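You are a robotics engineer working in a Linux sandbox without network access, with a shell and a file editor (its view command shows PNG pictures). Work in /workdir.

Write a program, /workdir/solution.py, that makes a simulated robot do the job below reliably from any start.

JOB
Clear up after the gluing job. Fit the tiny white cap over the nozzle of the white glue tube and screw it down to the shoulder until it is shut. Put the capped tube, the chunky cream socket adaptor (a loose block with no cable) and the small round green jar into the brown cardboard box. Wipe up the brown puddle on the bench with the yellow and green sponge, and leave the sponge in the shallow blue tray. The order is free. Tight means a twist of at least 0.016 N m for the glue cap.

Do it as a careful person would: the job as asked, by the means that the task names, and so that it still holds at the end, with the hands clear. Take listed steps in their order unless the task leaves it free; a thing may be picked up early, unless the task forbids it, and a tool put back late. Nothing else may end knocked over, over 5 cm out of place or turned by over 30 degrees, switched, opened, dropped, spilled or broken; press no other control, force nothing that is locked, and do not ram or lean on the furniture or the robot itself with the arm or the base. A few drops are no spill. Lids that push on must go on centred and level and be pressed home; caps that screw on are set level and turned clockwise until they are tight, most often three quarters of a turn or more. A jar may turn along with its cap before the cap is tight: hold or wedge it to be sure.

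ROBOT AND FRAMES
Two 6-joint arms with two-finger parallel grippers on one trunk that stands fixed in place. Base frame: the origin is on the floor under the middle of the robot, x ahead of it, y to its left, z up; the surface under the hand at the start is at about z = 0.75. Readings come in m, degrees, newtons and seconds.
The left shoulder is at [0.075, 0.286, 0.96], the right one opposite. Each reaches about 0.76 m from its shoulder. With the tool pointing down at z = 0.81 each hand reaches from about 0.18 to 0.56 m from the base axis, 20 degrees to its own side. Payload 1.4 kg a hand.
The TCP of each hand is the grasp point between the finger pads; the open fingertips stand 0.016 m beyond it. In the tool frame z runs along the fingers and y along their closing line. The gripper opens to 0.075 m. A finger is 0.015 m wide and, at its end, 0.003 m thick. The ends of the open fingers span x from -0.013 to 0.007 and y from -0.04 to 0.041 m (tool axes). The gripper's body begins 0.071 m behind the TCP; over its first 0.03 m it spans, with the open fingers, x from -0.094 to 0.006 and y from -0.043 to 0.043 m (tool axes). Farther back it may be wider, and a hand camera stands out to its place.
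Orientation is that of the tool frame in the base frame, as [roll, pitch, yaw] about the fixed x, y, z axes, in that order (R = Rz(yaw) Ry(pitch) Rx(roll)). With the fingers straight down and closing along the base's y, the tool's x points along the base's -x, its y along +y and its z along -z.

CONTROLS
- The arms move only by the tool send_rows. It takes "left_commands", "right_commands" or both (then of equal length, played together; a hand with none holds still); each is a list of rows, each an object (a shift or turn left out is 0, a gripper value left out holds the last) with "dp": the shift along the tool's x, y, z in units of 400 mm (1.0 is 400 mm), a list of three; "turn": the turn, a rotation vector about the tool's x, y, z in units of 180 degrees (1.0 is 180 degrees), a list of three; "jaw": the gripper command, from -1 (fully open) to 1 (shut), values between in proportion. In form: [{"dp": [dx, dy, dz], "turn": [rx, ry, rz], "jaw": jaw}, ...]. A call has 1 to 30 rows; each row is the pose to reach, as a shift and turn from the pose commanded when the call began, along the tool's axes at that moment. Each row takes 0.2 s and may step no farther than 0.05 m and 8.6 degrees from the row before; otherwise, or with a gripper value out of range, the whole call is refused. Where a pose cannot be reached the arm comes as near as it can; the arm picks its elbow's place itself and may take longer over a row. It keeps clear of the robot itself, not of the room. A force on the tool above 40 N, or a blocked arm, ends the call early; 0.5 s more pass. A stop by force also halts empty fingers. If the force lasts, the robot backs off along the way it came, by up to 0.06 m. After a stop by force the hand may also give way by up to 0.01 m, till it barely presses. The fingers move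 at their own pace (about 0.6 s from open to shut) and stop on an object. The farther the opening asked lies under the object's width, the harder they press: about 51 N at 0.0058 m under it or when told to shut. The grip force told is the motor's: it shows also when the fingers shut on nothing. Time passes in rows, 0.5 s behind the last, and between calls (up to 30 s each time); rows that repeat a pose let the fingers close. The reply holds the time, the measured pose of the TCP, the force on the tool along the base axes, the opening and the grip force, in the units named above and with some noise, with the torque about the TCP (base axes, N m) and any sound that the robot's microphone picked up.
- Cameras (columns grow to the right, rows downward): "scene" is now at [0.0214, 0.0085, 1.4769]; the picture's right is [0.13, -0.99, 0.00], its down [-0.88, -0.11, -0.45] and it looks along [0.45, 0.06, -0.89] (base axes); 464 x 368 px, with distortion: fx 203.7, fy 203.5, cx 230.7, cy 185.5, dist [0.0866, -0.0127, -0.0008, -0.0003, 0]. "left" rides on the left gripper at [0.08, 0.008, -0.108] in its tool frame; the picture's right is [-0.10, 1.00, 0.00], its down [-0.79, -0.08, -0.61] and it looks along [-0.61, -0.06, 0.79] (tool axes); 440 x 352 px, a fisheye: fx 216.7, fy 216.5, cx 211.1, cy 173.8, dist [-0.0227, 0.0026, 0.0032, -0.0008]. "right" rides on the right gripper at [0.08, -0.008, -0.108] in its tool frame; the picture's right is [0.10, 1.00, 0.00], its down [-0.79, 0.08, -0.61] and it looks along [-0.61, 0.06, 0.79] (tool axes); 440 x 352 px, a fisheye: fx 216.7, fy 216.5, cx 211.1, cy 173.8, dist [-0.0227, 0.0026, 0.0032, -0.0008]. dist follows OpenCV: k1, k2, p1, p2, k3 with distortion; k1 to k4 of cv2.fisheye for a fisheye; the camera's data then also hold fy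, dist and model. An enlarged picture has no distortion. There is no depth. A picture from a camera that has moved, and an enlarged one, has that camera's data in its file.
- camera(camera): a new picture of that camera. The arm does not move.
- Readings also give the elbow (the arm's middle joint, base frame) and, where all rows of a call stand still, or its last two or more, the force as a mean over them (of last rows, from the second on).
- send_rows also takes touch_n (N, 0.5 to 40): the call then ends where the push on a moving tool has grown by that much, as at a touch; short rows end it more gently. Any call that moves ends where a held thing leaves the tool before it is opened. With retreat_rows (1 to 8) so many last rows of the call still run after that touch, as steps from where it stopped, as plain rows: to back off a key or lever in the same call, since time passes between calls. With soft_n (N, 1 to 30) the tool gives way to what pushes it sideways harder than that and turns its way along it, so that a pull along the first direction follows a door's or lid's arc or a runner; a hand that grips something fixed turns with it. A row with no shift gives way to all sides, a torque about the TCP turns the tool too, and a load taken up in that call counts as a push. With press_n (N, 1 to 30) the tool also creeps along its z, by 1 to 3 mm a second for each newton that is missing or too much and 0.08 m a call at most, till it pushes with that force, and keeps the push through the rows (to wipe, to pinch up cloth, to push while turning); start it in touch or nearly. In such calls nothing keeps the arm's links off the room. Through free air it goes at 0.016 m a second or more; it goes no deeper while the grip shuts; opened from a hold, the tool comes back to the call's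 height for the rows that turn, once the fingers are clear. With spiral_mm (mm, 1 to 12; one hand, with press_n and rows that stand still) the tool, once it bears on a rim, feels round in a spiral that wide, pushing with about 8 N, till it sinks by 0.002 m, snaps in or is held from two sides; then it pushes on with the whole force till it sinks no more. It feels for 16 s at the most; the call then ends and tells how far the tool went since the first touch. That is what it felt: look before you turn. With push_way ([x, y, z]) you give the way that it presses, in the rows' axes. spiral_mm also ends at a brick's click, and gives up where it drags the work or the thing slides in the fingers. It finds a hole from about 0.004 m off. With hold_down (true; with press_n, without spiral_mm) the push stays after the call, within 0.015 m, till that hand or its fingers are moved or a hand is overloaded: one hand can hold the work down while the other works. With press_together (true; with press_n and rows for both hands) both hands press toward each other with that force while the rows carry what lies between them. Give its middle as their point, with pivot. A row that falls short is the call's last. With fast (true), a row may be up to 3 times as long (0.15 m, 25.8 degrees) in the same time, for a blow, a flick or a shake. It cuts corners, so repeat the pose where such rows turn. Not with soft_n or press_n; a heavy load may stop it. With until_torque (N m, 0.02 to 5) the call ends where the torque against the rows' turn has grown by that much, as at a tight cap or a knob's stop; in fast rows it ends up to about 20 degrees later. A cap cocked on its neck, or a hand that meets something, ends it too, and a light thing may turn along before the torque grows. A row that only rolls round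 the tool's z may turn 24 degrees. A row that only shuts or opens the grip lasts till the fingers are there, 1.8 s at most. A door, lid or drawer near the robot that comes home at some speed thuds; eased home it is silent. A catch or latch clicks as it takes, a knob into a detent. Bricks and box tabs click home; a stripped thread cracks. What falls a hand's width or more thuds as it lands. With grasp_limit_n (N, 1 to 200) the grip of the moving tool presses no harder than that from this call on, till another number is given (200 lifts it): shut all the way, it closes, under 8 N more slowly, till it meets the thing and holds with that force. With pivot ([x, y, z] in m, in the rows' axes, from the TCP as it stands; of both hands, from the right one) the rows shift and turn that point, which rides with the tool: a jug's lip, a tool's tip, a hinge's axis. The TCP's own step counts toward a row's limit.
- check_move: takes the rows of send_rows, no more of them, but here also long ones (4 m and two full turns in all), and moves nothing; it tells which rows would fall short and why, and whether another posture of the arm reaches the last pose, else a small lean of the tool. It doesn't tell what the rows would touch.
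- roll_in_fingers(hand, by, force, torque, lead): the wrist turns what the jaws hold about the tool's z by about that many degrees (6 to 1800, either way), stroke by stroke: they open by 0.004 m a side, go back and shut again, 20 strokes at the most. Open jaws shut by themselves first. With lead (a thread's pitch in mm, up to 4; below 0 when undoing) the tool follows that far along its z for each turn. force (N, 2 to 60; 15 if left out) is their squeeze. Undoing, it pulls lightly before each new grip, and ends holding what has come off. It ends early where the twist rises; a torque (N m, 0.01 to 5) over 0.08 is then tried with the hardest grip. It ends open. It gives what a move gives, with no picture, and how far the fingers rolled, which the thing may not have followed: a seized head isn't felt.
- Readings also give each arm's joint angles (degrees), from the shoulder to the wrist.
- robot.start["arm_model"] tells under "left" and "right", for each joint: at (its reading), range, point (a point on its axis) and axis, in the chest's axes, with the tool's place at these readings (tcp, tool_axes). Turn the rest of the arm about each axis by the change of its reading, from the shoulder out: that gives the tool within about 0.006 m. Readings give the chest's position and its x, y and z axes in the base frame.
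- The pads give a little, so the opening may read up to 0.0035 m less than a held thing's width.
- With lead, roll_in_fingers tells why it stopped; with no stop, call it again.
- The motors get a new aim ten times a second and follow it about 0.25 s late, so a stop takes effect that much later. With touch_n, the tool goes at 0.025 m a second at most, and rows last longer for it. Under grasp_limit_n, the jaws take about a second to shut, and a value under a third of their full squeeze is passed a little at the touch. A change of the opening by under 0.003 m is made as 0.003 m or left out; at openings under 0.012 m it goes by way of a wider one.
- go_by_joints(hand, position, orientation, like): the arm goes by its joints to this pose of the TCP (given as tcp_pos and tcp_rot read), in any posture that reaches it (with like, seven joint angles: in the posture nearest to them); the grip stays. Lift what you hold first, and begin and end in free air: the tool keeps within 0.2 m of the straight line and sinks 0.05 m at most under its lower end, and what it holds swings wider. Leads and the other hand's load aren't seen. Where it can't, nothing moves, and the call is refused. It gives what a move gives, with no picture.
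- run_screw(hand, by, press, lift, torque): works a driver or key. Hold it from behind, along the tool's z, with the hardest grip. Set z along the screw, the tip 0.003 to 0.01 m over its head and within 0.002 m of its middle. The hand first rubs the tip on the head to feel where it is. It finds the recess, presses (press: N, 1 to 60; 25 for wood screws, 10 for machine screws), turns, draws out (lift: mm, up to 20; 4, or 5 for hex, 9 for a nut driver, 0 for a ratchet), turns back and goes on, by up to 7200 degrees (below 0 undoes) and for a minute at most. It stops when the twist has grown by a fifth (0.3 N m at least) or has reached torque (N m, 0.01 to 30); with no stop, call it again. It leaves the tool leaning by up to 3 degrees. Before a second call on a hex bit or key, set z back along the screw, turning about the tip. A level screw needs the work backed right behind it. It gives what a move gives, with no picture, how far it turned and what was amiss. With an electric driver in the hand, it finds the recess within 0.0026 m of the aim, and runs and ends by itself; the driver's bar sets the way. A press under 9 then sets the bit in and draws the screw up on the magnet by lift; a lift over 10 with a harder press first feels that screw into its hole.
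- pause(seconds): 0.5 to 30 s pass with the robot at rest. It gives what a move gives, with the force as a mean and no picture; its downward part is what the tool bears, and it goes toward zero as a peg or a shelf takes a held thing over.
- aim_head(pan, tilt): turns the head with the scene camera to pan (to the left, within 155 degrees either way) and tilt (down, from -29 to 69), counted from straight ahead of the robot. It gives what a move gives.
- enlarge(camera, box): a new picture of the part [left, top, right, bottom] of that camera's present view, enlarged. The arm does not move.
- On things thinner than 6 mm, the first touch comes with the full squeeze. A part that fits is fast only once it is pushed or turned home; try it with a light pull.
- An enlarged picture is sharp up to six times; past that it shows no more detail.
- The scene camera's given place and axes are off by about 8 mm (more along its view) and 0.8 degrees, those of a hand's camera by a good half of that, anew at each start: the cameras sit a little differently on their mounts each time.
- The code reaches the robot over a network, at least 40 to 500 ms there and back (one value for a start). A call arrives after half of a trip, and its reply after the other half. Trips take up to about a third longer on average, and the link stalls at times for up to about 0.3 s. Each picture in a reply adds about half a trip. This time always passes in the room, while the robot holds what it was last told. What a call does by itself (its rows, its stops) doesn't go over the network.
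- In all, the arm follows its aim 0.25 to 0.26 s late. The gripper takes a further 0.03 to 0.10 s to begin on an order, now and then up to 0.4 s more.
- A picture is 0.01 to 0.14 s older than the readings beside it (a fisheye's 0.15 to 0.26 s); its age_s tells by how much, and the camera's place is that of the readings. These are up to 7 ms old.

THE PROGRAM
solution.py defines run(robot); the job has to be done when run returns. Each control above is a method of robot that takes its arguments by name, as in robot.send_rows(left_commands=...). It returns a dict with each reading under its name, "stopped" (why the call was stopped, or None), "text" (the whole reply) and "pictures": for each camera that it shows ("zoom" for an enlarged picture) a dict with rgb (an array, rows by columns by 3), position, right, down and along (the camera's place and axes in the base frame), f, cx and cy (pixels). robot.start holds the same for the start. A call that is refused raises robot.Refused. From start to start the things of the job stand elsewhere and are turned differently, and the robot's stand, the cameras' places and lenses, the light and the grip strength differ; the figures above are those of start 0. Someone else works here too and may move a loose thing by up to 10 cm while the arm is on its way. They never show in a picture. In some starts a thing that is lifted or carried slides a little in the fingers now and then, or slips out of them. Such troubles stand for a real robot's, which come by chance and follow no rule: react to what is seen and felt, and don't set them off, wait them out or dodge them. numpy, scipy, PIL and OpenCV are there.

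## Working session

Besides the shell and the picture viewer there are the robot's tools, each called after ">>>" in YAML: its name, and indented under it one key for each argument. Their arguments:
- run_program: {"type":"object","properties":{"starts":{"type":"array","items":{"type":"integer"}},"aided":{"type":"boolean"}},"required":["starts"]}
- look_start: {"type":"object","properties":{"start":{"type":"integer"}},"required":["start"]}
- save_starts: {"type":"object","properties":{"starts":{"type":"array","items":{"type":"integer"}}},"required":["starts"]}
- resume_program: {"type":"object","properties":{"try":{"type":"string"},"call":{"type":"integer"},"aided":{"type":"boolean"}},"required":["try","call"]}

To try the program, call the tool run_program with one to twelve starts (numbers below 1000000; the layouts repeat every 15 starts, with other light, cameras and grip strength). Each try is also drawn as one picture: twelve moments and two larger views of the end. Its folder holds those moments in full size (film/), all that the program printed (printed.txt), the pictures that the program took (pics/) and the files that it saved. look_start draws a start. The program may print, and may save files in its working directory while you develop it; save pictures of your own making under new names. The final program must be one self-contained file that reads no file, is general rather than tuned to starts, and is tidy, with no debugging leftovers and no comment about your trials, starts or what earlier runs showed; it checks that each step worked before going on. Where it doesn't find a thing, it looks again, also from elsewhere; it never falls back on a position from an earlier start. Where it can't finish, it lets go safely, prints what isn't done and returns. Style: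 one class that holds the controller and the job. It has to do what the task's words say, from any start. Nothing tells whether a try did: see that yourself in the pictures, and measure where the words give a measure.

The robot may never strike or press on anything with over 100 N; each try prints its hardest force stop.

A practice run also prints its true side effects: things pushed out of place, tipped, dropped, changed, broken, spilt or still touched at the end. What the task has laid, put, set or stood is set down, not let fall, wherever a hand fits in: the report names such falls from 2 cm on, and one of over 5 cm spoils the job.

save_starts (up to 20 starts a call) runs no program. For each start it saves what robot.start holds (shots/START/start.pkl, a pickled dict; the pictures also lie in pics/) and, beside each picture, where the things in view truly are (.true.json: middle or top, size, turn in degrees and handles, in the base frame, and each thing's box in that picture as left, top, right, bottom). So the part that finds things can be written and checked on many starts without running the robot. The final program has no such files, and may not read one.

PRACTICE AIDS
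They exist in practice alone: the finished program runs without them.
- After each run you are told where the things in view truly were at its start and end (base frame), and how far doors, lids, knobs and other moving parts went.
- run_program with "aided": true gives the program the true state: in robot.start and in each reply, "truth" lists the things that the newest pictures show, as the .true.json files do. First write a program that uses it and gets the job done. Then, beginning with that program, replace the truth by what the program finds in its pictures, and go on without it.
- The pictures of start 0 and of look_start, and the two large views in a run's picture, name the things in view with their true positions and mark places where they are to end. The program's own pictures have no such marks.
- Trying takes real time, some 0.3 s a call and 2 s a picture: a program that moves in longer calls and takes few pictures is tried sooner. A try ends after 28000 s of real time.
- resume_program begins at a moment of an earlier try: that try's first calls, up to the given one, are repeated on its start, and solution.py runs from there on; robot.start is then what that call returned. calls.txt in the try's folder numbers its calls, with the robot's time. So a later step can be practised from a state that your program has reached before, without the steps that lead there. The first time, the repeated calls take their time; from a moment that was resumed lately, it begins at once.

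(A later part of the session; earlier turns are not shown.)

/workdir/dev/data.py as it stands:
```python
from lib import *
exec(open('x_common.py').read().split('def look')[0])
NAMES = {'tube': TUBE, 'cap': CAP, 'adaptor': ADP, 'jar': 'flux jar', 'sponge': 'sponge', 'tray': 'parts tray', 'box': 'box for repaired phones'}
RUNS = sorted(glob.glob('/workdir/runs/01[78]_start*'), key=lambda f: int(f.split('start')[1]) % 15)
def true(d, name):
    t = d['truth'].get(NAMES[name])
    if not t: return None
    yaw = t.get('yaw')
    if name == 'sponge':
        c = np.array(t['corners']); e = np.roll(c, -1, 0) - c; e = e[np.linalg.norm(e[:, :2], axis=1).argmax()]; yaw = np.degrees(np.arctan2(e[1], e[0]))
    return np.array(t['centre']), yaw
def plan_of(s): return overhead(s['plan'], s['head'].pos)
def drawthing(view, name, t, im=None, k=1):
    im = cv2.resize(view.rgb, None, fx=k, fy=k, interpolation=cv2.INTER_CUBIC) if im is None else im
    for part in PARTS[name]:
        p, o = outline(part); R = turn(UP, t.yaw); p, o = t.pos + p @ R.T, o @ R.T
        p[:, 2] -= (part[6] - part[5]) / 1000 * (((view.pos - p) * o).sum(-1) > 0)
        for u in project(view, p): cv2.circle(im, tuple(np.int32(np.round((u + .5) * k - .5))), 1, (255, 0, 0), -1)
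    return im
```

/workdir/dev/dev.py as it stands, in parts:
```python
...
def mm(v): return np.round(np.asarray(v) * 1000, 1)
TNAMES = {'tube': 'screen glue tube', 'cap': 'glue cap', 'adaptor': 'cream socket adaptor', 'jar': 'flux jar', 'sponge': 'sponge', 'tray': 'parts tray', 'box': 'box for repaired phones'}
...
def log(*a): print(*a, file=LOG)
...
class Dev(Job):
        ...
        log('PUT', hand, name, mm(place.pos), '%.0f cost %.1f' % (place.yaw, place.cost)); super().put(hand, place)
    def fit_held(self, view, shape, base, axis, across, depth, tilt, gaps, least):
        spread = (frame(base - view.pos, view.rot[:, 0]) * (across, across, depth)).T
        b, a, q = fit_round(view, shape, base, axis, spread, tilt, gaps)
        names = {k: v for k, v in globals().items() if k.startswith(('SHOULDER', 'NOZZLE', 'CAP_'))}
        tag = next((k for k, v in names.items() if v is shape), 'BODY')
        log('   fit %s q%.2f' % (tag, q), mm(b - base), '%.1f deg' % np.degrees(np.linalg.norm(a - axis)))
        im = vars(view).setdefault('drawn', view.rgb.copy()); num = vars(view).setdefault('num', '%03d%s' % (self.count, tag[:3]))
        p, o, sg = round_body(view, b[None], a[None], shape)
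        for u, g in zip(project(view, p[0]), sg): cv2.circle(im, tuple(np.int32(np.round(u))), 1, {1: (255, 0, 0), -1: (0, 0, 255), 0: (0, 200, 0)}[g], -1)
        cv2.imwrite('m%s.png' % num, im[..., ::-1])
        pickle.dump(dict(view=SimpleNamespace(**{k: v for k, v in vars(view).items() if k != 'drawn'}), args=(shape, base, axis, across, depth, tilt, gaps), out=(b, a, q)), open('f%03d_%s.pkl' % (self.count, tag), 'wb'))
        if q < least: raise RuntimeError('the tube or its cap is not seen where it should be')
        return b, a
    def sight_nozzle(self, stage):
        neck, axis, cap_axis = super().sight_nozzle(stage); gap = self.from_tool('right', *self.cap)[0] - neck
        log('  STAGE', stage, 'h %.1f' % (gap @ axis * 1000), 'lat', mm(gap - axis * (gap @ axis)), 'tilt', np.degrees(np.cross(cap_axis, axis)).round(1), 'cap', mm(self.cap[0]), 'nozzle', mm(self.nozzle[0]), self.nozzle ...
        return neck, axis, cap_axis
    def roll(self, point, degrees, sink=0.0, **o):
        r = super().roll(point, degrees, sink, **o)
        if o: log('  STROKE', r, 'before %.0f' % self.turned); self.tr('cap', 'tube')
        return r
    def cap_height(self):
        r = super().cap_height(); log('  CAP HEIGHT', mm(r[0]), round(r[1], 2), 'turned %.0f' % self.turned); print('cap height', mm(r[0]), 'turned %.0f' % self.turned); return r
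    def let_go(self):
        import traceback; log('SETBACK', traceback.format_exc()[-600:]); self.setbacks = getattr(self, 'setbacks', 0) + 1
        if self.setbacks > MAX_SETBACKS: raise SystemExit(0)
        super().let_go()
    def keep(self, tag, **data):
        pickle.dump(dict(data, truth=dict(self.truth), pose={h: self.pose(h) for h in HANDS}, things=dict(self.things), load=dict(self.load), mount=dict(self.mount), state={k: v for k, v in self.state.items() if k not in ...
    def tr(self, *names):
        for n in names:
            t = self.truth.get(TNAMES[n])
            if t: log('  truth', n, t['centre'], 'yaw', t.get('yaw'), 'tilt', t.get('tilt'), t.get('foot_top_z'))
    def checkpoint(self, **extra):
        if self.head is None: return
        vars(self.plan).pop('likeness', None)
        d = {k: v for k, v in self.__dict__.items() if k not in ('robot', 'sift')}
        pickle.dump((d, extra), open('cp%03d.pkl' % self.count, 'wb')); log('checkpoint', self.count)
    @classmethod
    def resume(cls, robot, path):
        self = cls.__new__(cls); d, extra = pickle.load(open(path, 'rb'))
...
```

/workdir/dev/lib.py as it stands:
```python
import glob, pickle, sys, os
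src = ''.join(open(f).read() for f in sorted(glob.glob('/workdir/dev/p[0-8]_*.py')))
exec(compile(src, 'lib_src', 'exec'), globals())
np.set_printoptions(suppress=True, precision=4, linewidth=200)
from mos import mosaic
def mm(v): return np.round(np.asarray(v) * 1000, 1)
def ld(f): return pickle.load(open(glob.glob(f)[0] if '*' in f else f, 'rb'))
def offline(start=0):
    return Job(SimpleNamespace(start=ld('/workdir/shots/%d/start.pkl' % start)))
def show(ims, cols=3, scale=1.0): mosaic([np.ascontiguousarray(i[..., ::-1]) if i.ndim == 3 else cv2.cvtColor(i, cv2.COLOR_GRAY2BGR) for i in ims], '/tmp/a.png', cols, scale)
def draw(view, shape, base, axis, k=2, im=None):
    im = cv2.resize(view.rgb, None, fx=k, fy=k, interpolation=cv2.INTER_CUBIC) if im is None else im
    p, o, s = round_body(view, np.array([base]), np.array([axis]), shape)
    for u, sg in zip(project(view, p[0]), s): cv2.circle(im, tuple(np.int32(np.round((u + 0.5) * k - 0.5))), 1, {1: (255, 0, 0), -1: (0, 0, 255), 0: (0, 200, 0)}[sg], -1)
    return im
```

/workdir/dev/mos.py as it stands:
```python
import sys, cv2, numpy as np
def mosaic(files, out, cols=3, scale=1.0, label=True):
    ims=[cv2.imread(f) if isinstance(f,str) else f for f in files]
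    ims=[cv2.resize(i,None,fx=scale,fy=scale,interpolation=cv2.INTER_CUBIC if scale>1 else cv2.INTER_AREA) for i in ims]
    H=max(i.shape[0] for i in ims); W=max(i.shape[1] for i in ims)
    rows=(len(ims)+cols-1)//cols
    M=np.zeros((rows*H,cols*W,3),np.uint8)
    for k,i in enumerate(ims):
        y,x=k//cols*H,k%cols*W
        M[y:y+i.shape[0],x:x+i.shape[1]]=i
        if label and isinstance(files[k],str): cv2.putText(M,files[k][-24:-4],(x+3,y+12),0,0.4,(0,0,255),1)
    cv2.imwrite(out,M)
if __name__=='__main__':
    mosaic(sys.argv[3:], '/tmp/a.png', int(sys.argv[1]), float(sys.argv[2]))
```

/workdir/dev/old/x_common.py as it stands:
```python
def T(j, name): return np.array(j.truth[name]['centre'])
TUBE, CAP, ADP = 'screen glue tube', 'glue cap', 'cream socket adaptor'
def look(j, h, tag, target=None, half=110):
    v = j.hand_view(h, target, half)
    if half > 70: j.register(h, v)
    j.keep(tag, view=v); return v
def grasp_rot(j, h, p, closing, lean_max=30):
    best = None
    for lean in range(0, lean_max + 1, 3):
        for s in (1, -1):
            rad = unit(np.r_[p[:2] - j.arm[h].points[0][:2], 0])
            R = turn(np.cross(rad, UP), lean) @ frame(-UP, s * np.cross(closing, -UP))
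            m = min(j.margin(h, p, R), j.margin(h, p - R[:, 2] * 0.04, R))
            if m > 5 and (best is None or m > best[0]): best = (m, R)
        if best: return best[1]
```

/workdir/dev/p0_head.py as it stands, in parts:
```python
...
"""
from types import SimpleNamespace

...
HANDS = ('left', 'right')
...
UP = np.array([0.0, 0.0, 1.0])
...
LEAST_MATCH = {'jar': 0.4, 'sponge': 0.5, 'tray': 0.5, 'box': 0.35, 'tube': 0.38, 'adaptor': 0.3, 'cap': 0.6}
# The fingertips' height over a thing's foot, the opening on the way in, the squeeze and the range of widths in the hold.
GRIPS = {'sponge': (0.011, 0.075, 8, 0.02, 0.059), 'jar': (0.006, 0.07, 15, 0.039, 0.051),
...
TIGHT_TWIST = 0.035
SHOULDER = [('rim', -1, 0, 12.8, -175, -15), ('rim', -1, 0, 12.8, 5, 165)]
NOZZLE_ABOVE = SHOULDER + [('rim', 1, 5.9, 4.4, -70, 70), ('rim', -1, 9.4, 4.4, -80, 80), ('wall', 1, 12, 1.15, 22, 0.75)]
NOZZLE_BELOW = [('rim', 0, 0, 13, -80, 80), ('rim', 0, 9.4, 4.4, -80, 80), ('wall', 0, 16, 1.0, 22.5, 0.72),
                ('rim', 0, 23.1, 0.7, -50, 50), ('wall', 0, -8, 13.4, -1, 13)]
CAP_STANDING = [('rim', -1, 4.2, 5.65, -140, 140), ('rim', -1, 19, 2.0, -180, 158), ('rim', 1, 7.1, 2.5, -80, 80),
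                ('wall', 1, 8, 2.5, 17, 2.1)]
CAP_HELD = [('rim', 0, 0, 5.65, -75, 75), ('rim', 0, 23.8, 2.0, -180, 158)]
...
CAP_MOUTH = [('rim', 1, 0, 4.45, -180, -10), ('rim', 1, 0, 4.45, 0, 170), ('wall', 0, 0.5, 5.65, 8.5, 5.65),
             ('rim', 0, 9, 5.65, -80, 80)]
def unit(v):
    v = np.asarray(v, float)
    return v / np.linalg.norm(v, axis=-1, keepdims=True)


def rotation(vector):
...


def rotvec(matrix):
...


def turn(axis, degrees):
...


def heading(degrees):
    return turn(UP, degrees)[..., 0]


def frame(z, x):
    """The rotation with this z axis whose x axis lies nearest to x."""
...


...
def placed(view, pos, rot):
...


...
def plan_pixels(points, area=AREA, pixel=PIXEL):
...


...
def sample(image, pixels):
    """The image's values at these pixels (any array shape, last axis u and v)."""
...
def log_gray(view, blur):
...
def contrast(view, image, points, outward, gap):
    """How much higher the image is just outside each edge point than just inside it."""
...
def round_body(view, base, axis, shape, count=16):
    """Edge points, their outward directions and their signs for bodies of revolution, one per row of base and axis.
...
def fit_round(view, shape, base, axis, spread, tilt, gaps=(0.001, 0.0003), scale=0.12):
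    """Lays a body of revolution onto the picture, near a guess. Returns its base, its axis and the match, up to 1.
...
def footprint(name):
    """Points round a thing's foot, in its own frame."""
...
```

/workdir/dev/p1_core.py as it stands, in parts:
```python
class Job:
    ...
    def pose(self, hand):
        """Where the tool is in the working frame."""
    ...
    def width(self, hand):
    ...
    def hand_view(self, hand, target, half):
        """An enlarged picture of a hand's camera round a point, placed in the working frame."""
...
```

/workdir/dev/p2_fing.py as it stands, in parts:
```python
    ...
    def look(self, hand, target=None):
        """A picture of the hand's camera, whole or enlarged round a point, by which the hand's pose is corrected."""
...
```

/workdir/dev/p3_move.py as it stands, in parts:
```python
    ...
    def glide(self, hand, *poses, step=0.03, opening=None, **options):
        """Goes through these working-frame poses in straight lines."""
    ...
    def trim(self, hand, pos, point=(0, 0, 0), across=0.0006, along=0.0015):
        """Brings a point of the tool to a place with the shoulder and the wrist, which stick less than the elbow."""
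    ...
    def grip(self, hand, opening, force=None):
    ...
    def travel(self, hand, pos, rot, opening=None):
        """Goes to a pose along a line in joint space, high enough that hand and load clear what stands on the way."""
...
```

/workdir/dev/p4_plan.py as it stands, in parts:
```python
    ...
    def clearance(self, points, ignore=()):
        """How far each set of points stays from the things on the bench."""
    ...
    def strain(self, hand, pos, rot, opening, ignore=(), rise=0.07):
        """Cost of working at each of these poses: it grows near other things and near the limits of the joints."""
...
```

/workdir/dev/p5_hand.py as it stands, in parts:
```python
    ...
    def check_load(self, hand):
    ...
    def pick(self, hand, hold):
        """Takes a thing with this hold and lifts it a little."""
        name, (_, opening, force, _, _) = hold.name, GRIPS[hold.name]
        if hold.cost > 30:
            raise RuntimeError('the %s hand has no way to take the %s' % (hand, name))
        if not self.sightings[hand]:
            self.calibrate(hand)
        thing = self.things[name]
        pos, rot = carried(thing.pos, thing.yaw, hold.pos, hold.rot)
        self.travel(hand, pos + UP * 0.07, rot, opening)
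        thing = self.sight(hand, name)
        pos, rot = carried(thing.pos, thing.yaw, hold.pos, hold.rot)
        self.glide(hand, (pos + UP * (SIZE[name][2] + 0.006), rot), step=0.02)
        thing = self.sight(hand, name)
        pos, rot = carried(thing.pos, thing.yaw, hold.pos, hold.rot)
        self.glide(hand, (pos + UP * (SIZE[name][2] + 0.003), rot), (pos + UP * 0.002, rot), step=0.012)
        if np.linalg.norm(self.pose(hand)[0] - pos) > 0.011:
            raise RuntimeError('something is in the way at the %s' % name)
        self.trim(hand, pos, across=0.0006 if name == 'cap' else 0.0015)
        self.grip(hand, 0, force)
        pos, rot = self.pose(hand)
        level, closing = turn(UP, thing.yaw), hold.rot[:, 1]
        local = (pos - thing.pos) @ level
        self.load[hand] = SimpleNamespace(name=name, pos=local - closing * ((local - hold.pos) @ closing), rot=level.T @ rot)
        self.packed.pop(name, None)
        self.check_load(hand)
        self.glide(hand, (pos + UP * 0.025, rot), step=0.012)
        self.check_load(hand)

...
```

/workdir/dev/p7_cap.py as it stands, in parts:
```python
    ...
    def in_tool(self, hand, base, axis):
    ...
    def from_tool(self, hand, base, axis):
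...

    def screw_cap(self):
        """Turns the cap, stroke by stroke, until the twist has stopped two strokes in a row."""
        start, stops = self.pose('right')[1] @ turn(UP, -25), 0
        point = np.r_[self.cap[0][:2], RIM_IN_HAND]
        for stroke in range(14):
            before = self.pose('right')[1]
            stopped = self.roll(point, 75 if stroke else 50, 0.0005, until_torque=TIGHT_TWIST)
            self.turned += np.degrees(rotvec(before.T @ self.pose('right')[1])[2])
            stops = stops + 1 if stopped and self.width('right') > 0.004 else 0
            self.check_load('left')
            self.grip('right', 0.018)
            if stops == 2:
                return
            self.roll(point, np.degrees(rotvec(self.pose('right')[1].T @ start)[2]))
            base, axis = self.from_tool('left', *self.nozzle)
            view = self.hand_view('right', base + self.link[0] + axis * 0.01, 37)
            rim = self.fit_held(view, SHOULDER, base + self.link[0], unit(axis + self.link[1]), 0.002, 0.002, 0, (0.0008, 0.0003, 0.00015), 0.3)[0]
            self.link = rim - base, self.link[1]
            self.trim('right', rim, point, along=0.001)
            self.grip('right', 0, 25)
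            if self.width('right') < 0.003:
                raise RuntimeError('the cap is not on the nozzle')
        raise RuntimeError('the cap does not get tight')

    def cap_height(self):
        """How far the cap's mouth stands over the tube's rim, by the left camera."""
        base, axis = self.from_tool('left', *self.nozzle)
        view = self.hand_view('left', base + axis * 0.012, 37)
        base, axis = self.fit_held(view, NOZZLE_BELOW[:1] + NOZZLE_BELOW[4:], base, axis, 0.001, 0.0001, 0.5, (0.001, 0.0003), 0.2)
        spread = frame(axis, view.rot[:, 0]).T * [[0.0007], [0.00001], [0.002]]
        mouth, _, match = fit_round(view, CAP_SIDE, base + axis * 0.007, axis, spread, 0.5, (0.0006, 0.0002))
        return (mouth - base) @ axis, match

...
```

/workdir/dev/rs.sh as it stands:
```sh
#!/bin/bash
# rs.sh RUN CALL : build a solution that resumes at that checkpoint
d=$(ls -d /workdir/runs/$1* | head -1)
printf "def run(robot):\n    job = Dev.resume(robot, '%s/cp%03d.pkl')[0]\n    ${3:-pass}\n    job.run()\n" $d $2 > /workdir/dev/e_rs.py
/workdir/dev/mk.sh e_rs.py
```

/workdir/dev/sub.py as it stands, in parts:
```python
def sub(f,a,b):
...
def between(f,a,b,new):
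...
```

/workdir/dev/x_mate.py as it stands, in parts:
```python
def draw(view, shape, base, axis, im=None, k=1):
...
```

View /tmp/a.png

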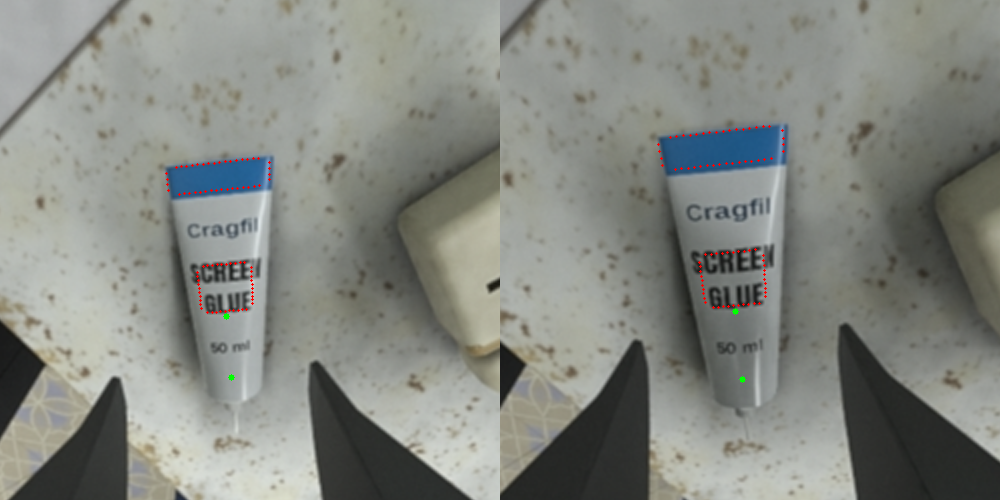

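```bash
cd /workdir/dev; python3 - <<'E'
from sub import *
import re
between('p0_head.py',"# The fingertips' height over","SHOULDER = ","""# Where along a thing and how high over its foot the fingertips go, the opening on the way in, the squeeze, and the
# least and the greatest width in a good hold.
Grip = namedtuple('Grip', 'along height opening force least most')
GRIPS = {'sponge': Grip(0.0, 0.012, 0.075, 8, 0.02, 0.059), 'jar': Grip(0.0, 0.007, 0.07, 15, 0.039, 0.051),
         'adaptor': Grip(-0.003, 0.009, 0.075, 18, 0.045, 0.06), 'tube': Grip(0.005, 0.003, 0.06, 20, 0.022, 0.038),
         'cap': Grip(0.0, 0.0085, 0.025, 15, 0.003, 0.012)}
STATION = np.array([0.38, -0.13, 0.86])
TUBE_RIM, TUBE_AXIS = np.array([0.035, 0.0, 0.013]), np.array([0.99, 0.0, 0.14])
NECK_TOP = 0.0094
CAP_SUNK = 0.0048
RIM_IN_HAND = 0.0255
TIGHT_TWIST = 0.035
""")
sub('p0_head.py',"from types import","from collections import namedtuple\nfrom types import")
for f in ('p4_plan.py','p5_hand.py','p8_run.py'):
    s=open(f).read()
    s=re.sub(r"(GRIPS\[[\w.]+\])\[(\d)\]",lambda m:m.group(1)+'.'+['height','opening','force','least','most'][int(m.group(2))],s)
    open(f,'w').write(s)
sub('p4_plan.py',"""        return UP * (GRIPS[name].height + 0.001 + rise - lowest)[:, None], rot,""","""        pos = (GRIPS[name].along, 0, 0) + UP * (GRIPS[name].height + rise - lowest)[:, None]
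        return pos, rot,""")
sub('p5_hand.py',"name, (_, opening, force, _, _) = hold.name, GRIPS[hold.name]","name, opening, force = hold.name, GRIPS[hold.name].opening, GRIPS[hold.name].force")
between('p7_cap.py',"    def fit_held","    def roll(",'''    def fit_held(self, view, shape, base, axis, across, depth, tilt, gaps, least):
        """Fits a round body whose place is known so well across the line of sight and along it."""
        spread = (frame(base - view.pos, view.rot[:, 0]) * (across, across, depth)).T
        base, axis, match = fit_round(view, shape, base, axis, spread, tilt, gaps)
        if match < least:
            raise RuntimeError('the tube or its cap is not seen where it should be')
        return base, axis

    def present_tube(self):
        """Holds the tube nozzle up where the right hand can work on it, and finds how it sits in the fingers."""
        load = self.load['left']
        spots = STATION + np.array([(x, y, 0) for x in np.linspace(-0.04, 0.06, 6) for y in np.linspace(-0.06, 0.04, 6)])
        rots = np.array([turn(np.cross(UP, out), 12) @ frame(out, -UP) for out in (spots - self.arm['left'].points[0]) * (1, 1, 0)])
        tail = spots[:, None] + (footprint('tube') - load.pos) @ load.rot @ np.swapaxes(rots, 1, 2)
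        cost = self.strain('left', spots, rots, 0.04, ('tube',), 0) + (np.maximum(0.03 - self.clearance(tail, ('tube',)), 0) / 0.01) ** 3
        room = sample(self.room, plan_pixels(spots)[None])[0]
        best = (cost + 10 * np.linalg.norm(spots - STATION, axis=1) - 40 * np.minimum(room, 0.06)).argmin()
        self.travel('left', spots[best], rots[best])
        self.nozzle = (TUBE_RIM - load.pos) @ load.rot, TUBE_AXIS @ load.rot
        base, axis = self.from_tool('left', *self.nozzle)
        view = self.hand_view('left', base + axis * 0.01, 45)
        base, axis = self.fit_held(view, NOZZLE_BELOW, base, axis, 0.004, 0.001, 5, (0.002, 0.0008, 0.0003), 0.4)
        self.nozzle = self.in_tool('left', base, axis)
        self.link = None

    def sight_tube(self, bare):
        """Finds the tube's rim with both hands' cameras, and with it how their ideas of the working frame differ.

        Returns the two pictures, and the rim and the axis for the right hand. Bare tells that the nozzle is in view.
        """
        base, axis = self.from_tool('left', *self.nozzle)
        below = self.hand_view('left', base + axis * 0.018, 37)
        base, axis = self.fit_held(below, NOZZLE_BELOW if bare else TUBE_BELOW, base, axis, 0.002, 0.0001, 3 if bare else 1,
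                                   (0.001, 0.0005, 0.0003), 0.35)
        self.nozzle = self.in_tool('left', base, axis)
        if self.link is None:
            above = self.hand_view('right', base + axis * 0.02, 55)
            self.link = self.fit_held(above, SHOULDER, base, axis, 0.009, 0.009, 0, (0.002, 0.0007), 0.5)[0] - base, np.zeros(3)
        else:
            above = self.hand_view('right', base + self.link[0] + axis * 0.018, 37)
        rim, upward = self.fit_held(above, NOZZLE_ABOVE if bare else SHOULDER, base + self.link[0], unit(axis + self.link[1]),
                                    0.002, 0.0001, 4 if bare else 0, (0.0008, 0.0003), 0.4)
        self.link = rim - base, upward - axis
        return above, below, rim, upward

    def sight_nozzle(self, stage):
        """Where the neck's top and axis are for the right hand, and the cap's axis."""
        above, below, rim, axis = self.sight_tube(stage < 3)
        mouth, cap_axis = self.from_tool('right', *self.cap)
        if stage < 3:
            mouth, cap_axis = self.fit_held(above, CAP_HELD, mouth, cap_axis, 0.0008, 0.0002, (0.4, 1.5), (0.0005, 0.0003), 0.3)
            self.cap = self.in_tool('right', mouth, cap_axis)
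        if 0 < stage < 4:  # the left camera tells the right one's error in depth
            guess = mouth - self.link[0]
            seen = self.fit_held(below, CAP_MOUTH, guess, unit(cap_axis - self.link[1]), 0.002, 0.0001, 1, (0.001, 0.0003), 0.4)[0]
            depth, sight = unit(rim - above.pos), unit(seen - below.pos)
            across = np.cross(depth, sight)
            error = depth * (np.cross(guess - seen, sight) @ across) / (across @ across)
            rim, self.link = rim + error, (self.link[0] + error, self.link[1])
        return rim + axis * NECK_TOP, axis, cap_axis

    def seat_cap(self):
        """Brings the cap over the nozzle and lowers it onto the neck in steps, looking before each."""
        load = self.load['right']
        self.cap = (-UP * CAP_SUNK - load.pos) @ load.rot, UP @ load.rot
        self.hover(self.cap[0][2] + 0.042)
        for stage, height in enumerate((0.021, 0.017, 0.009, 0.003, 0.001, -0.002)):
            neck, axis, cap_axis = self.sight_nozzle(stage)
            rot, lean = self.pose('right')[1], np.cross(cap_axis, axis)
            rot = rotation(lean) @ rot if np.linalg.norm(lean) > 0.02 else rot
            self.glide('right', (neck + axis * height - rot @ self.cap[0], rot), step=0.01)
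            self.trim('right', neck + axis * height, self.cap[0], 0.0004, 0.0015 if height > 0 else 0.004)
            for hand in HANDS:
                self.check_load(hand)
        self.load['right'], self.turned = None, 0.0
        del self.things['cap']

    def hover(self, height):
        """Brings the right hand over the held tube's rim, along its axis."""
        (pos, rot), (base, axis) = self.pose('right'), self.from_tool('left', *self.nozzle)
        over = base + axis * height
        self.glide('right', (np.r_[pos[:2], over[2]], rot))
        self.travel('right', over, frame(-axis, heading(-120)))
        self.look('right', over - UP * 0.15)

''')
between('p7_cap.py',"    def screw_cap","    def cap_height",'''    def screw_cap(self):
        """Turns the cap, stroke by stroke, until the twist has stopped two strokes in a row."""
        start, stops = self.pose('right')[1] @ turn(UP, -25), 0
        point = np.r_[self.cap[0][:2], RIM_IN_HAND]
        for stroke in range(14):
            before = self.pose('right')[1]
            stopped = self.roll(point, 75 if stroke else 50, 0.0005, until_torque=TIGHT_TWIST)
            self.turned += np.degrees(rotvec(before.T @ self.pose('right')[1])[2])
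            stops = stops + 1 if stopped else 0
            self.check_load('left')
            self.grip('right', 0.02)
            if stops == 2:
                return
            self.roll(point, np.degrees(rotvec(self.pose('right')[1].T @ start)[2]))
            for _ in range(3):
                rim = self.sight_tube(False)[2]
                pos, rot = self.pose('right')
                far = np.linalg.norm(pos + rot @ point - rim) > 0.003
                if far:
                    self.glide('right', (rim - rot @ point, rot), step=0.01)
                self.trim('right', rim, point)
                if not far:
                    break
            self.grip('right', 0, 20)
            if self.width('right') < 0.003:
                raise RuntimeError('the cap is not on the nozzle')
        raise RuntimeError('the cap does not get tight')

''')
sub('p7_cap.py',"NOZZLE_BELOW[:1] + NOZZLE_BELOW[4:]","TUBE_BELOW")
between('p0_head.py',"NOZZLE_BELOW = ","CAP_STANDING","""TUBE_BELOW = [('rim', 0, 0, 13, -80, 80), ('wall', 0, -8, 13.4, -1, 13)]
NOZZLE_BELOW = TUBE_BELOW + [('rim', 0, 9.4, 4.4, -80, 80), ('wall', 0, 16, 1.0, 22.5, 0.72), ('rim', 0, 23.1, 0.7, -50, 50)]
""")
sub('dev.py',"'NOZZLE', 'CAP_'","'NOZZLE', 'CAP_', 'TUBE_B'")
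sub('dev.py',"if o: log('  STROKE', r, 'before %.0f' % self.turned); self.tr('cap', 'tube')","if o: log('  STROKE', r, 'before %.0f' % self.turned, 'w', self.width('right'), 'link', mm(self.link[0]), 'nozzle', mm(self.nozzle[0]), self.short('cap', 'tube'))")
sub('dev.py',"'link', mm(self.link[0])); self.tr('cap', 'tube')","'link', mm(self.link[0]), self.short('cap', 'tube'))")
sub('dev.py',"    def tr(self","""    def short(self, *names):
        return ' '.join('%s %d,%d,%d y%.0f t%s' % (n, *mm(t['centre']), t.get('yaw') or 0, t.get('tilt')) for n in names for t in [self.truth.get(TNAMES[n])] if t)
    def tr(self""")
sub('dev.py',"log('   fit %s q%.2f' % (tag, q), mm(b - base), '%.1f deg' % np.degrees(np.linalg.norm(a - axis)))","LOG.write(' |%s q%.2f %.1f %.0fd' % (tag[:8], q, 1000 * np.linalg.norm(b - base), np.degrees(np.linalg.norm(a - axis))) + '\\n' * (not self.link_ok()))")
sub('dev.py',"    def tr(self","""    def link_ok(self): return False
    def tr(self""")
E
cat > lg.sh <<'E'
#!/bin/bash
# lg.sh RUN [all]
d=$(ls -d /workdir/runs/$1* | head -1)
if [ "$2" = all ]; then cut -c1-${W:-220} $d/log.txt; else grep -v -e '^#' -e '^  reg .* [0-9]* \[' -e '~~~' -e 'Traceback' -e '^    self' -e '^    raise' -e 'TEXT.*torque grew' -e '^$' -e '^  File' $d/log.txt | sed -z 's/\n |/ |/g; s/\n  sight/ ;sight/g; s/\nSURVEY/ SURVEY/g; s/  */ /g' | cut -c1-${W:-330}; fi
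E
./rs.sh 026 61
```

```text
(no output)
```

>>> resume_program:
  try: "runs/026_start0"
  call: 61
  aided: true

```text
start 0: the program ran to its end; ended at 247 s after 72 calls; force stops 0; side effects: glue is still touched; picture: runs/028_start0/film.png
truly, at the start (base frame, m): screen glue tube middle [0.5, -0.058, 0.796], turned 89.0 degrees; box for repaired phones middle [0.429, 0.378, 0.78], turned 37.0 degrees; cream socket adaptor middle [0.5, -0.064, 0.769], turned 90.0 degrees; flux jar middle [0.52, 0.07, 0.762], turned 90.0 degrees; sponge middle [0.402, -0.338, 0.766]; parts tray top [0.52, -0.29, 0.751], turned 88.0 degrees; green flux lid middle [0.52, 0.07, 0.771], turned 90.0 degrees; parts tray middle [0.52, -0.29, 0.759], turned 90.0 degrees; yellow screwdriver middle [0.613, -0.178, 0.756], turned 87.0 degrees; hot air heat knob middle [0.569, -0.402, 0.808], turned to -0.0 degrees (shut -120.0, open 120.0); hot air station flex middle [0.613, -0.032, 0.757]; red screwdriver middle [0.636, -0.188, 0.756], turned 98.0 degrees; hot air station plug middle [0.61, 0.2, 0.783], turned 90.0 degrees; hot air switch middle [0.574, -0.445, 0.807], turned to 12.0 degrees (shut 12.0, open -12.0)
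truly, at the end (base frame, m): screen glue tube middle [0.385, -0.128, 0.833], turned 126.0 degrees; box for repaired phones middle [0.429, 0.378, 0.78], turned 37.0 degrees; cream socket adaptor middle [0.5, -0.064, 0.769], turned 90.0 degrees; flux jar middle [0.52, 0.07, 0.762], turned 90.0 degrees; sponge middle [0.518, -0.287, 0.768]; parts tray top [0.52, -0.29, 0.751], turned 88.0 degrees; parts tray middle [0.52, -0.29, 0.759], turned 90.0 degrees; green flux lid middle [0.52, 0.07, 0.771], turned 90.0 degrees; yellow screwdriver middle [0.613, -0.178, 0.756], turned 87.0 degrees; hot air station flex middle [0.613, -0.032, 0.757]; red screwdriver middle [0.636, -0.188, 0.756], turned 98.0 degrees; grey phone battery middle [0.645, 0.05, 0.753], turned 172.0 degrees; hot air heat knob middle [0.569, -0.402, 0.808], turned to -0.0 degrees (shut -120.0, open 120.0); board brush middle [0.725, -0.17, 0.758], turned 94.0 degrees; blue phone battery middle [0.705, 0.025, 0.753], turned -160.0 degrees; hot air handpiece middle [0.684, -0.338, 0.795], turned -180.0 degrees
truly, parts that move: hot air heat knob turns from -120 (shut) to 120 (open) degrees: -0 at the start, -0 to -0 on the way, -0 at the end; hot air switch turns from 12 (shut) to -12 (open) degrees: 12 at the start, 12 to 12 on the way, 12 at the end
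Setback: the left hand stopped: stopped in row 3 (left hand): the held thing left the tool; the commanded pose is now the measured one
Setback: the tube or its cap is not seen where it should be
Setback: the tube or its cap is not seen where it should be
```

```bash
/workdir/dev/lg.sh 028 | sed -n '1,170p'
```

```text
checkpoint 61 SURVEY #67 9s jar 517,64 55 q0.89 spo 514,-291 90 q0.90 box 429,371 37 q0.75 tub 398,-21 240 q0.79 ada 497,-71 270 q0.57 tra 516,-294 90 q0.77 cap 496,-174 0 q0.89 wet 0 packed []
PICK left tube cost 0.0 z [ 0. 0. -1.] x [-1. 0. 0.]
 fingers left [ 0.3 -3. -2.4] 0.89 ;sight tube [0.3 0. 0. ] 0.3 q0.78 ;sight tube [ 0.2 -0.2 0. ] 0.5 q0.81
 TEXT ['stopped in row 3 (left hand): the held thing left the tool; the commanded pose is now the measured one']
SETBACK line 945, in pick
 return self.play(hand, self.spaced(self.command[hand], rows, 0.048), **options)
RuntimeError: the left hand stopped: stopped in row 3 (left hand): the held thing left the tool; the commanded pose is now the measured one
checkpoint 89 SURVEY #92 6s jar 517,64 -3 q0.89 spo 514,-291 90 q0.90 box 429,371 37 q0.75 tub 400,-21 243 q0.82 ada 497,-71 270 q0.57 tra 516,-294 90 q0.78 cap 496,-174 0 q0.88 wet 0 packed []
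PICK left tube cost 0.0 z [ 0. 0. -1.] x [-1. 0. 0.] ;sight tube [-0.4 0.5 0. ] -0.5 q0.78 ;sight tube [ 1.4 -0.6 0. ] 1.7 q0.80
 truth tube [0.406, -0.012, 0.778] yaw 64.0 tilt 82 [0.759, 0.798] |NOZZLE_B q0.36 2.5 23d
SETBACK present_tube()
 base, axis = self.fit_held(view, NOZZLE_BELOW, base, axis, 0.004, 0.001, 5, (0.002, 0.0008, 0.0003), 0.4)
 if q < least: raise RuntimeError('the tube or its cap is not seen where it should be')
 ^^^^^^^^^^^^^^^^^^^^^^^^^^^^^^^^^^^^^^^^^^^^^^^^^^^^^^^^^^^^^^^^^^^^^^^^
RuntimeError: the tube or its cap is not seen where it should be
PUT left tube [380. 80. 750.] 60 cost 0.9
checkpoint 116 SURVEY #119 7s jar 517,64 -5 q0.89 spo 514,-291 90 q0.90 box 429,371 37 q0.75 tub 379,82 60 q0.65 ada 497,-71 270 q0.57 tra 516,-294 90 q0.77 cap 496,-174 0 q0.88 wet 0 packed []
PICK left tube cost 0.0 z [ 0. 0. -1.] x [-1. 0. 0.] ;sight tube [ 0.2 -0.2 0. ] -2.0 q0.75 ;sight tube [-0.2 0.1 0. ] 0.3 q0.69
 truth tube [0.375, 0.084, 0.781] yaw -120.0 tilt 82 [0.762, 0.801] |NOZZLE_B q0.33 6.6 17d
SETBACK present_tube()
 base, axis = self.fit_held(view, NOZZLE_BELOW, base, axis, 0.004, 0.001, 5, (0.002, 0.0008, 0.0003), 0.4)
 if q < least: raise RuntimeError('the tube or its cap is not seen where it should be')
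 ^^^^^^^^^^^^^^^^^^^^^^^^^^^^^^^^^^^^^^^^^^^^^^^^^^^^^^^^^^^^^^^^^^^^^^^^
RuntimeError: the tube or its cap is not seen where it should be
```

```bash
cd /workdir/runs/028_start0; W=150 ../../dev/lg.sh 028 all | grep -A7 -e 'sight tube.*q0.8[01]' | grep -v sight; python3 ../../dev/mos.py 4 0.7 $(ls m*.png) ../027_start0/m086NOZ.png
```

```text
#78 141s send l 4 at [395.9 -25.8 771.5] F [-4.9, 3.7, 1.6] w 0.06 0.1  
#79 142s send l 1 at [396.7 -26.6 770.6] F [-1.0, 0.7, 1.4] w 0.06 0.0  
#80 143s send l 1 at [397.2 -26.8 770.2] F [0.4, -0.7, 1.3] w 0.06 0.1  
#81 144s send l 1 at [396.4 -25.9 769.1] F [-2.7, 1.3, 0.3] w 0.06 0.0  
#82 147s send l 3 at [395.5 -24.9 767.6] F [-2.0, 2.4, 1.7] w 0.0309 20.4  {'grasp_limit_n': 20}
#83 149s send l 3 at [396.2 -25.9 793.1] F [4.5, -6.0, 0.0] w 0.0158 0.0 stopped in row 3 (left hand): the held thing left the tool; the commanded pos
    TEXT ['stopped in row 3 (left hand): the held thing left the tool; the commanded pose is now the measured one']
--
#98 179s send l 4 at [399.5 -26.8 771.1] F [-0.6, 1.2, 1.3] w 0.06 0.2  
#99 180s send l 1 at [399.3 -26.1 769. ] F [-1.0, 1.3, 0.1] w 0.06 0.0  
#100 183s send l 3 at [399.7 -27.1 768.7] F [-0.6, 0.8, 1.4] w 0.0306 19.1  {'grasp_limit_n': 20}
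#101 184s send l 3 at [399.4 -26.  789.8] F [-1.5, 1.3, -3.2] w 0.0306 18.4  
  truth tube [0.406, -0.012, 0.778] yaw 64.0 tilt 82 [0.759, 0.798]
#102 189s send l 21 at [ 378.7 -147.8  852.6] F [0.9, 0.7, 2.1] w 0.0306 18.9  
#103 190s send l 1 at [ 377.3 -147.7  848.6] F [1.0, -3.3, -2.4] w 0.0306 18.9  
```

View /tmp/a.png

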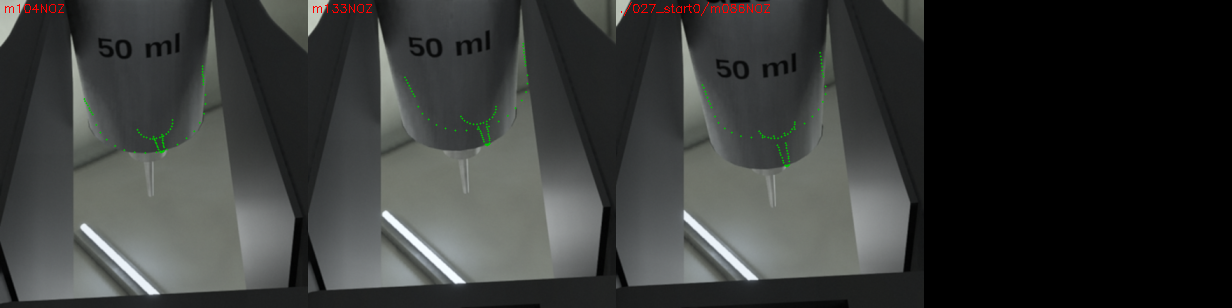

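```bash
cd /workdir/dev; cat > t4.py <<'E'
from data import *
J=offline(); ims=[]
for f in ['027_start0/f086*','028_start0/f104*','028_start0/f133*']:
    d=ld('/workdir/runs/'+f); v=d['view']; _,base,axis,*_=d['args']
    sp=lambda b,a,dp:(frame(b - v.pos, v.rot[:, 0]) * (a, a, dp)).T
    b,a,q=fit_round(v,TUBE_BELOW,base,axis,sp(base,0.005,0.0001),0,(0.0015,0.0006))
    b2,a2,q2=fit_round(v,NOZZLE_BELOW,b,a,sp(b,0.001,0.001),5,(0.0006,0.0003))
    print(mm(b-base),round(q,2),mm(b2-b),np.degrees(a2-a).round(1),round(q2,2))
    ims+=[draw(v,NOZZLE_BELOW,base,axis,1),draw(v,TUBE_BELOW,b,a,1),draw(v,NOZZLE_BELOW,b2,a2,1)]
show([i[60:360,60:380] for i in ims],3,1)
E
python3 t4.py
```

```text
[-0.7  2.   3.4] 0.62 [-0.1 -0.5 -0.2] [ 1.6 -3.1 -0.5] 0.62
[-3.6 -1.5  1.4] 0.79 [ 2.7  1.6 -0.6] [-1.5 -0.7  0. ] 0.61
[-0.1 -0.1  0. ] 0.7 [-0.   0.7  0.6] [-0.9 -0.5  0. ] 0.67
```

View /tmp/a.png

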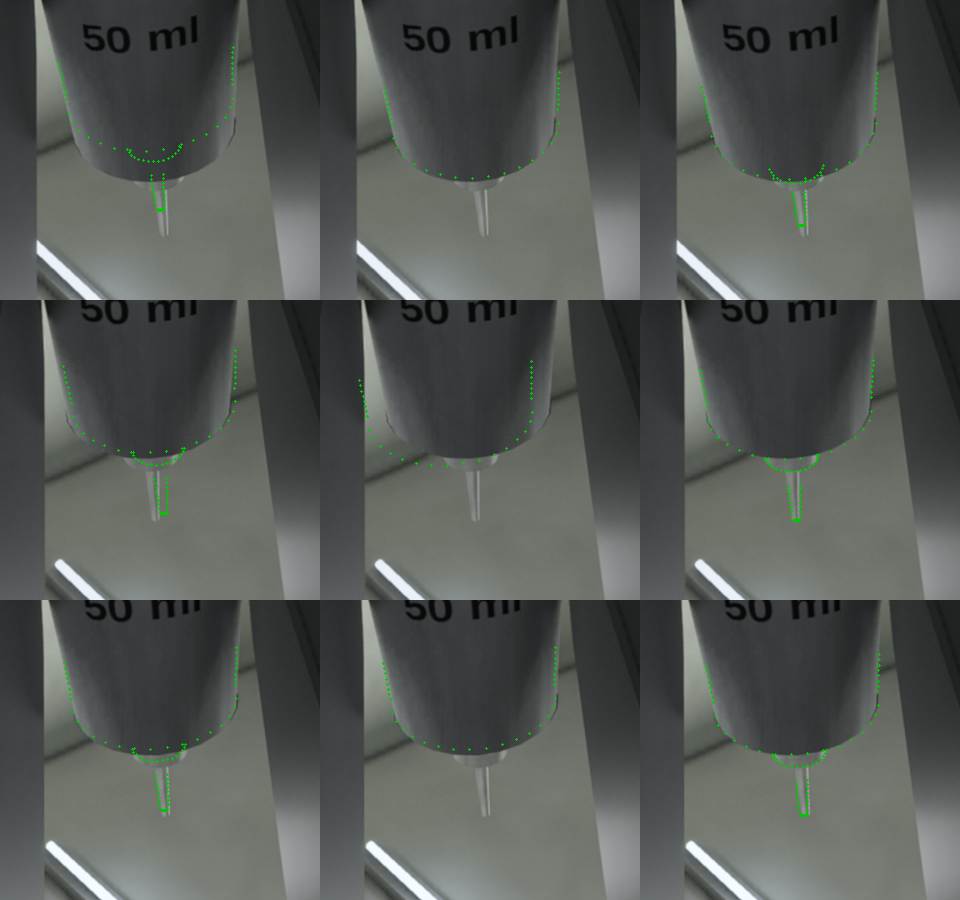

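```bash
cd /workdir/dev; cat > t4.py <<'E'
from data import *
import time
rng=np.random.default_rng(1)
for f in ['027_start0/f086*','028_start0/f104*','028_start0/f133*']:
    d=ld('/workdir/runs/'+f); v=d['view']; _,base,axis,*_=d['args']
    sp=lambda b,a,dp:(frame(b - v.pos, v.rot[:, 0]) * (*np.broadcast_to(a,2), dp)).T
    F=frame(base-v.pos,v.rot[:,0])
    if '027' in f: base=base+axis*0.005
    for gaps in ((0.0006,0.0003),(0.0004,0.0002)):
      out=[]; t0=time.time()
      for k in range(8):
        b0=base+F@(rng.normal(size=3)*(0.0006,0.003,0.001)); a0=unit(axis+F@(rng.normal(size=3)*(0.02,0.05,0.05)))
        b,a,q=fit_round(v,NOZZLE_BELOW,b0,a0,sp(b0,(0.001,0.004),0.001),(2,5),gaps)
        out.append(np.r_[mm((b-base)@F),np.degrees((a-axis)@frame(axis,v.rot[:,0]))[:2].round(0),round(q,2)])
      print(f,gaps,round((time.time()-t0)/8,2)); print(np.array(out).T)
E
python3 t4.py
```

```text
027_start0/f086* (0.0006, 0.0003) 0.21
[[-0.1  -0.1  -0.1  -0.1  -0.1  -0.1  -0.1  -0.1 ]
 [ 0.    0.   -0.   -0.    0.    0.    0.   -0.  ]
 [ 0.9   0.9   0.4   0.7   0.7   0.7   0.9   0.5 ]
 [ 0.    0.    0.    0.    0.    0.    0.    0.  ]
 [-4.   -4.   -4.   -4.   -4.   -4.   -4.   -4.  ]
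 [ 0.62  0.63  0.62  0.62  0.61  0.61  0.62  0.62]]
027_start0/f086* (0.0004, 0.0002) 0.23
[[-0.1  -0.1  -0.1   0.3  -0.1  -0.1  -0.1  -0.1 ]
 [-0.1  -0.1  -0.1   0.6  -0.1  -0.1  -0.1  -0.1 ]
 [ 0.3   0.3   0.1  -1.4   0.4   0.5   0.2   0.3 ]
 [ 0.    0.    0.    0.    0.    0.    0.    0.  ]
 [-4.   -4.   -4.   -0.   -4.   -4.   -4.   -4.  ]
 [ 0.57  0.57  0.57  0.58  0.57  0.58  0.57  0.56]]
028_start0/f104* (0.0006, 0.0003) 0.23
[[-0.8  -1.   -1.   -1.   -0.9  -1.   -1.   -1.1 ]
 [-1.   -0.9  -1.   -1.   -1.1  -1.   -0.9  -1.  ]
 [-1.4   1.2  -0.2  -0.1  -2.3  -0.1   0.4  -0.5 ]
 [-1.   -1.   -1.   -1.   -1.   -1.   -1.   -1.  ]
 [ 8.    9.    9.    8.    8.    9.    9.    8.  ]
 [ 0.6   0.63  0.6   0.6   0.61  0.61  0.63  0.61]]
028_start0/f104* (0.0004, 0.0002) 0.22
[[-1.   -0.8  -0.7  -1.   -1.   -0.7  -1.   -0.8 ]
 [-1.    0.8  -1.2  -1.   -1.    1.   -1.1   0.8 ]
 [-0.3  -1.6  -2.7   0.3  -0.2  -0.2  -0.5  -1.9 ]
 [-1.   -2.   -2.   -1.   -1.   -2.   -1.   -2.  ]
 [ 9.    1.    8.    9.    9.    1.    9.    1.  ]
 [ 0.56  0.61  0.55  0.56  0.55  0.63  0.54  0.62]]
028_start0/f133* (0.0006, 0.0003) 0.23
[[ 0.3  -0.1   0.3   0.3   0.3   0.3  -0.2   0.2 ]
 [ 0.9  -0.8   0.8   0.9   0.9   0.9  -0.8   0.8 ]
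 [ 0.3   2.5  -0.5  -0.1  -0.2  -0.1   0.7  -0.7 ]
 [-1.   -0.   -1.   -1.   -1.   -1.    0.   -1.  ]
 [ 0.    8.    0.    0.    0.    0.    8.   -0.  ]
 [ 0.66  0.58  0.66  0.68  0.67  0.67  0.6   0.67]]
028_start0/f133* (0.0004, 0.0002) 0.24
[[ 0.4   0.3   0.4   0.3   0.4   0.3   0.3   0.3 ]
 [ 1.    0.8   1.    0.8   1.    0.8   0.8   0.8 ]
 [ 1.   -0.2   0.9  -0.3   0.8  -1.   -0.6  -0.2 ]
 [-0.   -0.   -0.   -0.   -0.   -0.   -0.   -0.  ]
 [ 0.    1.    0.    1.    0.    0.    0.    1.  ]
 [ 0.63  0.62  0.63  0.62  0.62  0.59  0.62  0.62]]
```

```bash
cd /workdir/dev; cat > t4.py <<'E'
from data import *
ims=[]
d=ld('/workdir/runs/028_start0/f104*'); v=d['view']; _,base,axis,*_=d['args']
F=frame(base-v.pos,v.rot[:,0]); A=frame(axis,v.rot[:,0])
for b,a in (((-1,-1,0),(-1,8.5)),((-.75,.9,-1),(-2,1))):
    b=base+F@b/1000; a=unit(axis+A[:,:2]@np.radians(a))
    v2=placed(v,v.pos,v.rot); v2.rgb=np.uint8(np.clip(v.rgb*1.7,0,255))
    ims.append(draw(v2,NOZZLE_BELOW,b,a,3)[380:880,330:950])
    for gap in (0.0003,):
        im=log_gray(v,0.5*gap*v.lens[0,0]/np.linalg.norm(v.pos-b)); p,o,s=round_body(v,b[None],a[None],NOZZLE_BELOW)
        print(contrast(v,im,p,o,gap).reshape(5,16).round(2))
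show(ims,2,1)
E
python3 t4.py
```

```text
[[-0.26  0.04  0.04  0.09  0.03  0.04  0.01 -0.   -0.01 -0.01  0.04  0.04  0.08  0.03  0.09  0.13]
 [ 0.31  0.3   0.33  0.27  0.28  0.27  0.23  0.2   0.22  0.23  0.22  0.2   0.15  0.12  0.08  0.08]
 [ 0.06  0.05  0.21  0.59  0.56  0.4   0.27  0.24  0.3   0.33  0.38  0.51  0.47  0.15  0.03 -0.  ]
 [-0.12 -0.13 -0.11 -0.12 -0.11 -0.1  -0.12 -0.16 -0.14 -0.13 -0.16 -0.17 -0.17 -0.15 -0.14 -0.15]
 [-0.13 -0.12 -0.11 -0.1  -0.08 -0.08 -0.07 -0.07 -0.08 -0.09 -0.1  -0.11 -0.13 -0.14 -0.14 -0.15]]
[[ 0.12  0.07  0.02  0.04  0.25  0.35  0.8   0.51  0.51  0.56  0.14 -0.01 -0.05 -0.09  0.08  0.03]
 [ 0.36  0.31  0.28  0.27  0.23  0.21  0.16  0.13 -0.07 -0.09 -0.12 -0.18 -0.23 -0.25 -0.28 -0.45]
 [-0.15 -0.27 -0.24 -0.11  0.02  0.05  0.12  0.05  0.14 -0.01 -0.01 -0.02 -0.07 -0.12 -0.16  0.04]
 [-0.14 -0.12 -0.12 -0.11 -0.08 -0.09 -0.11 -0.13 -0.06 -0.08 -0.08 -0.07 -0.05 -0.05 -0.05 -0.06]
 [-0.08 -0.07 -0.07 -0.08 -0.09 -0.1  -0.11 -0.12 -0.13 -0.14 -0.14 -0.14 -0.14 -0.13 -0.13 -0.12]]
```

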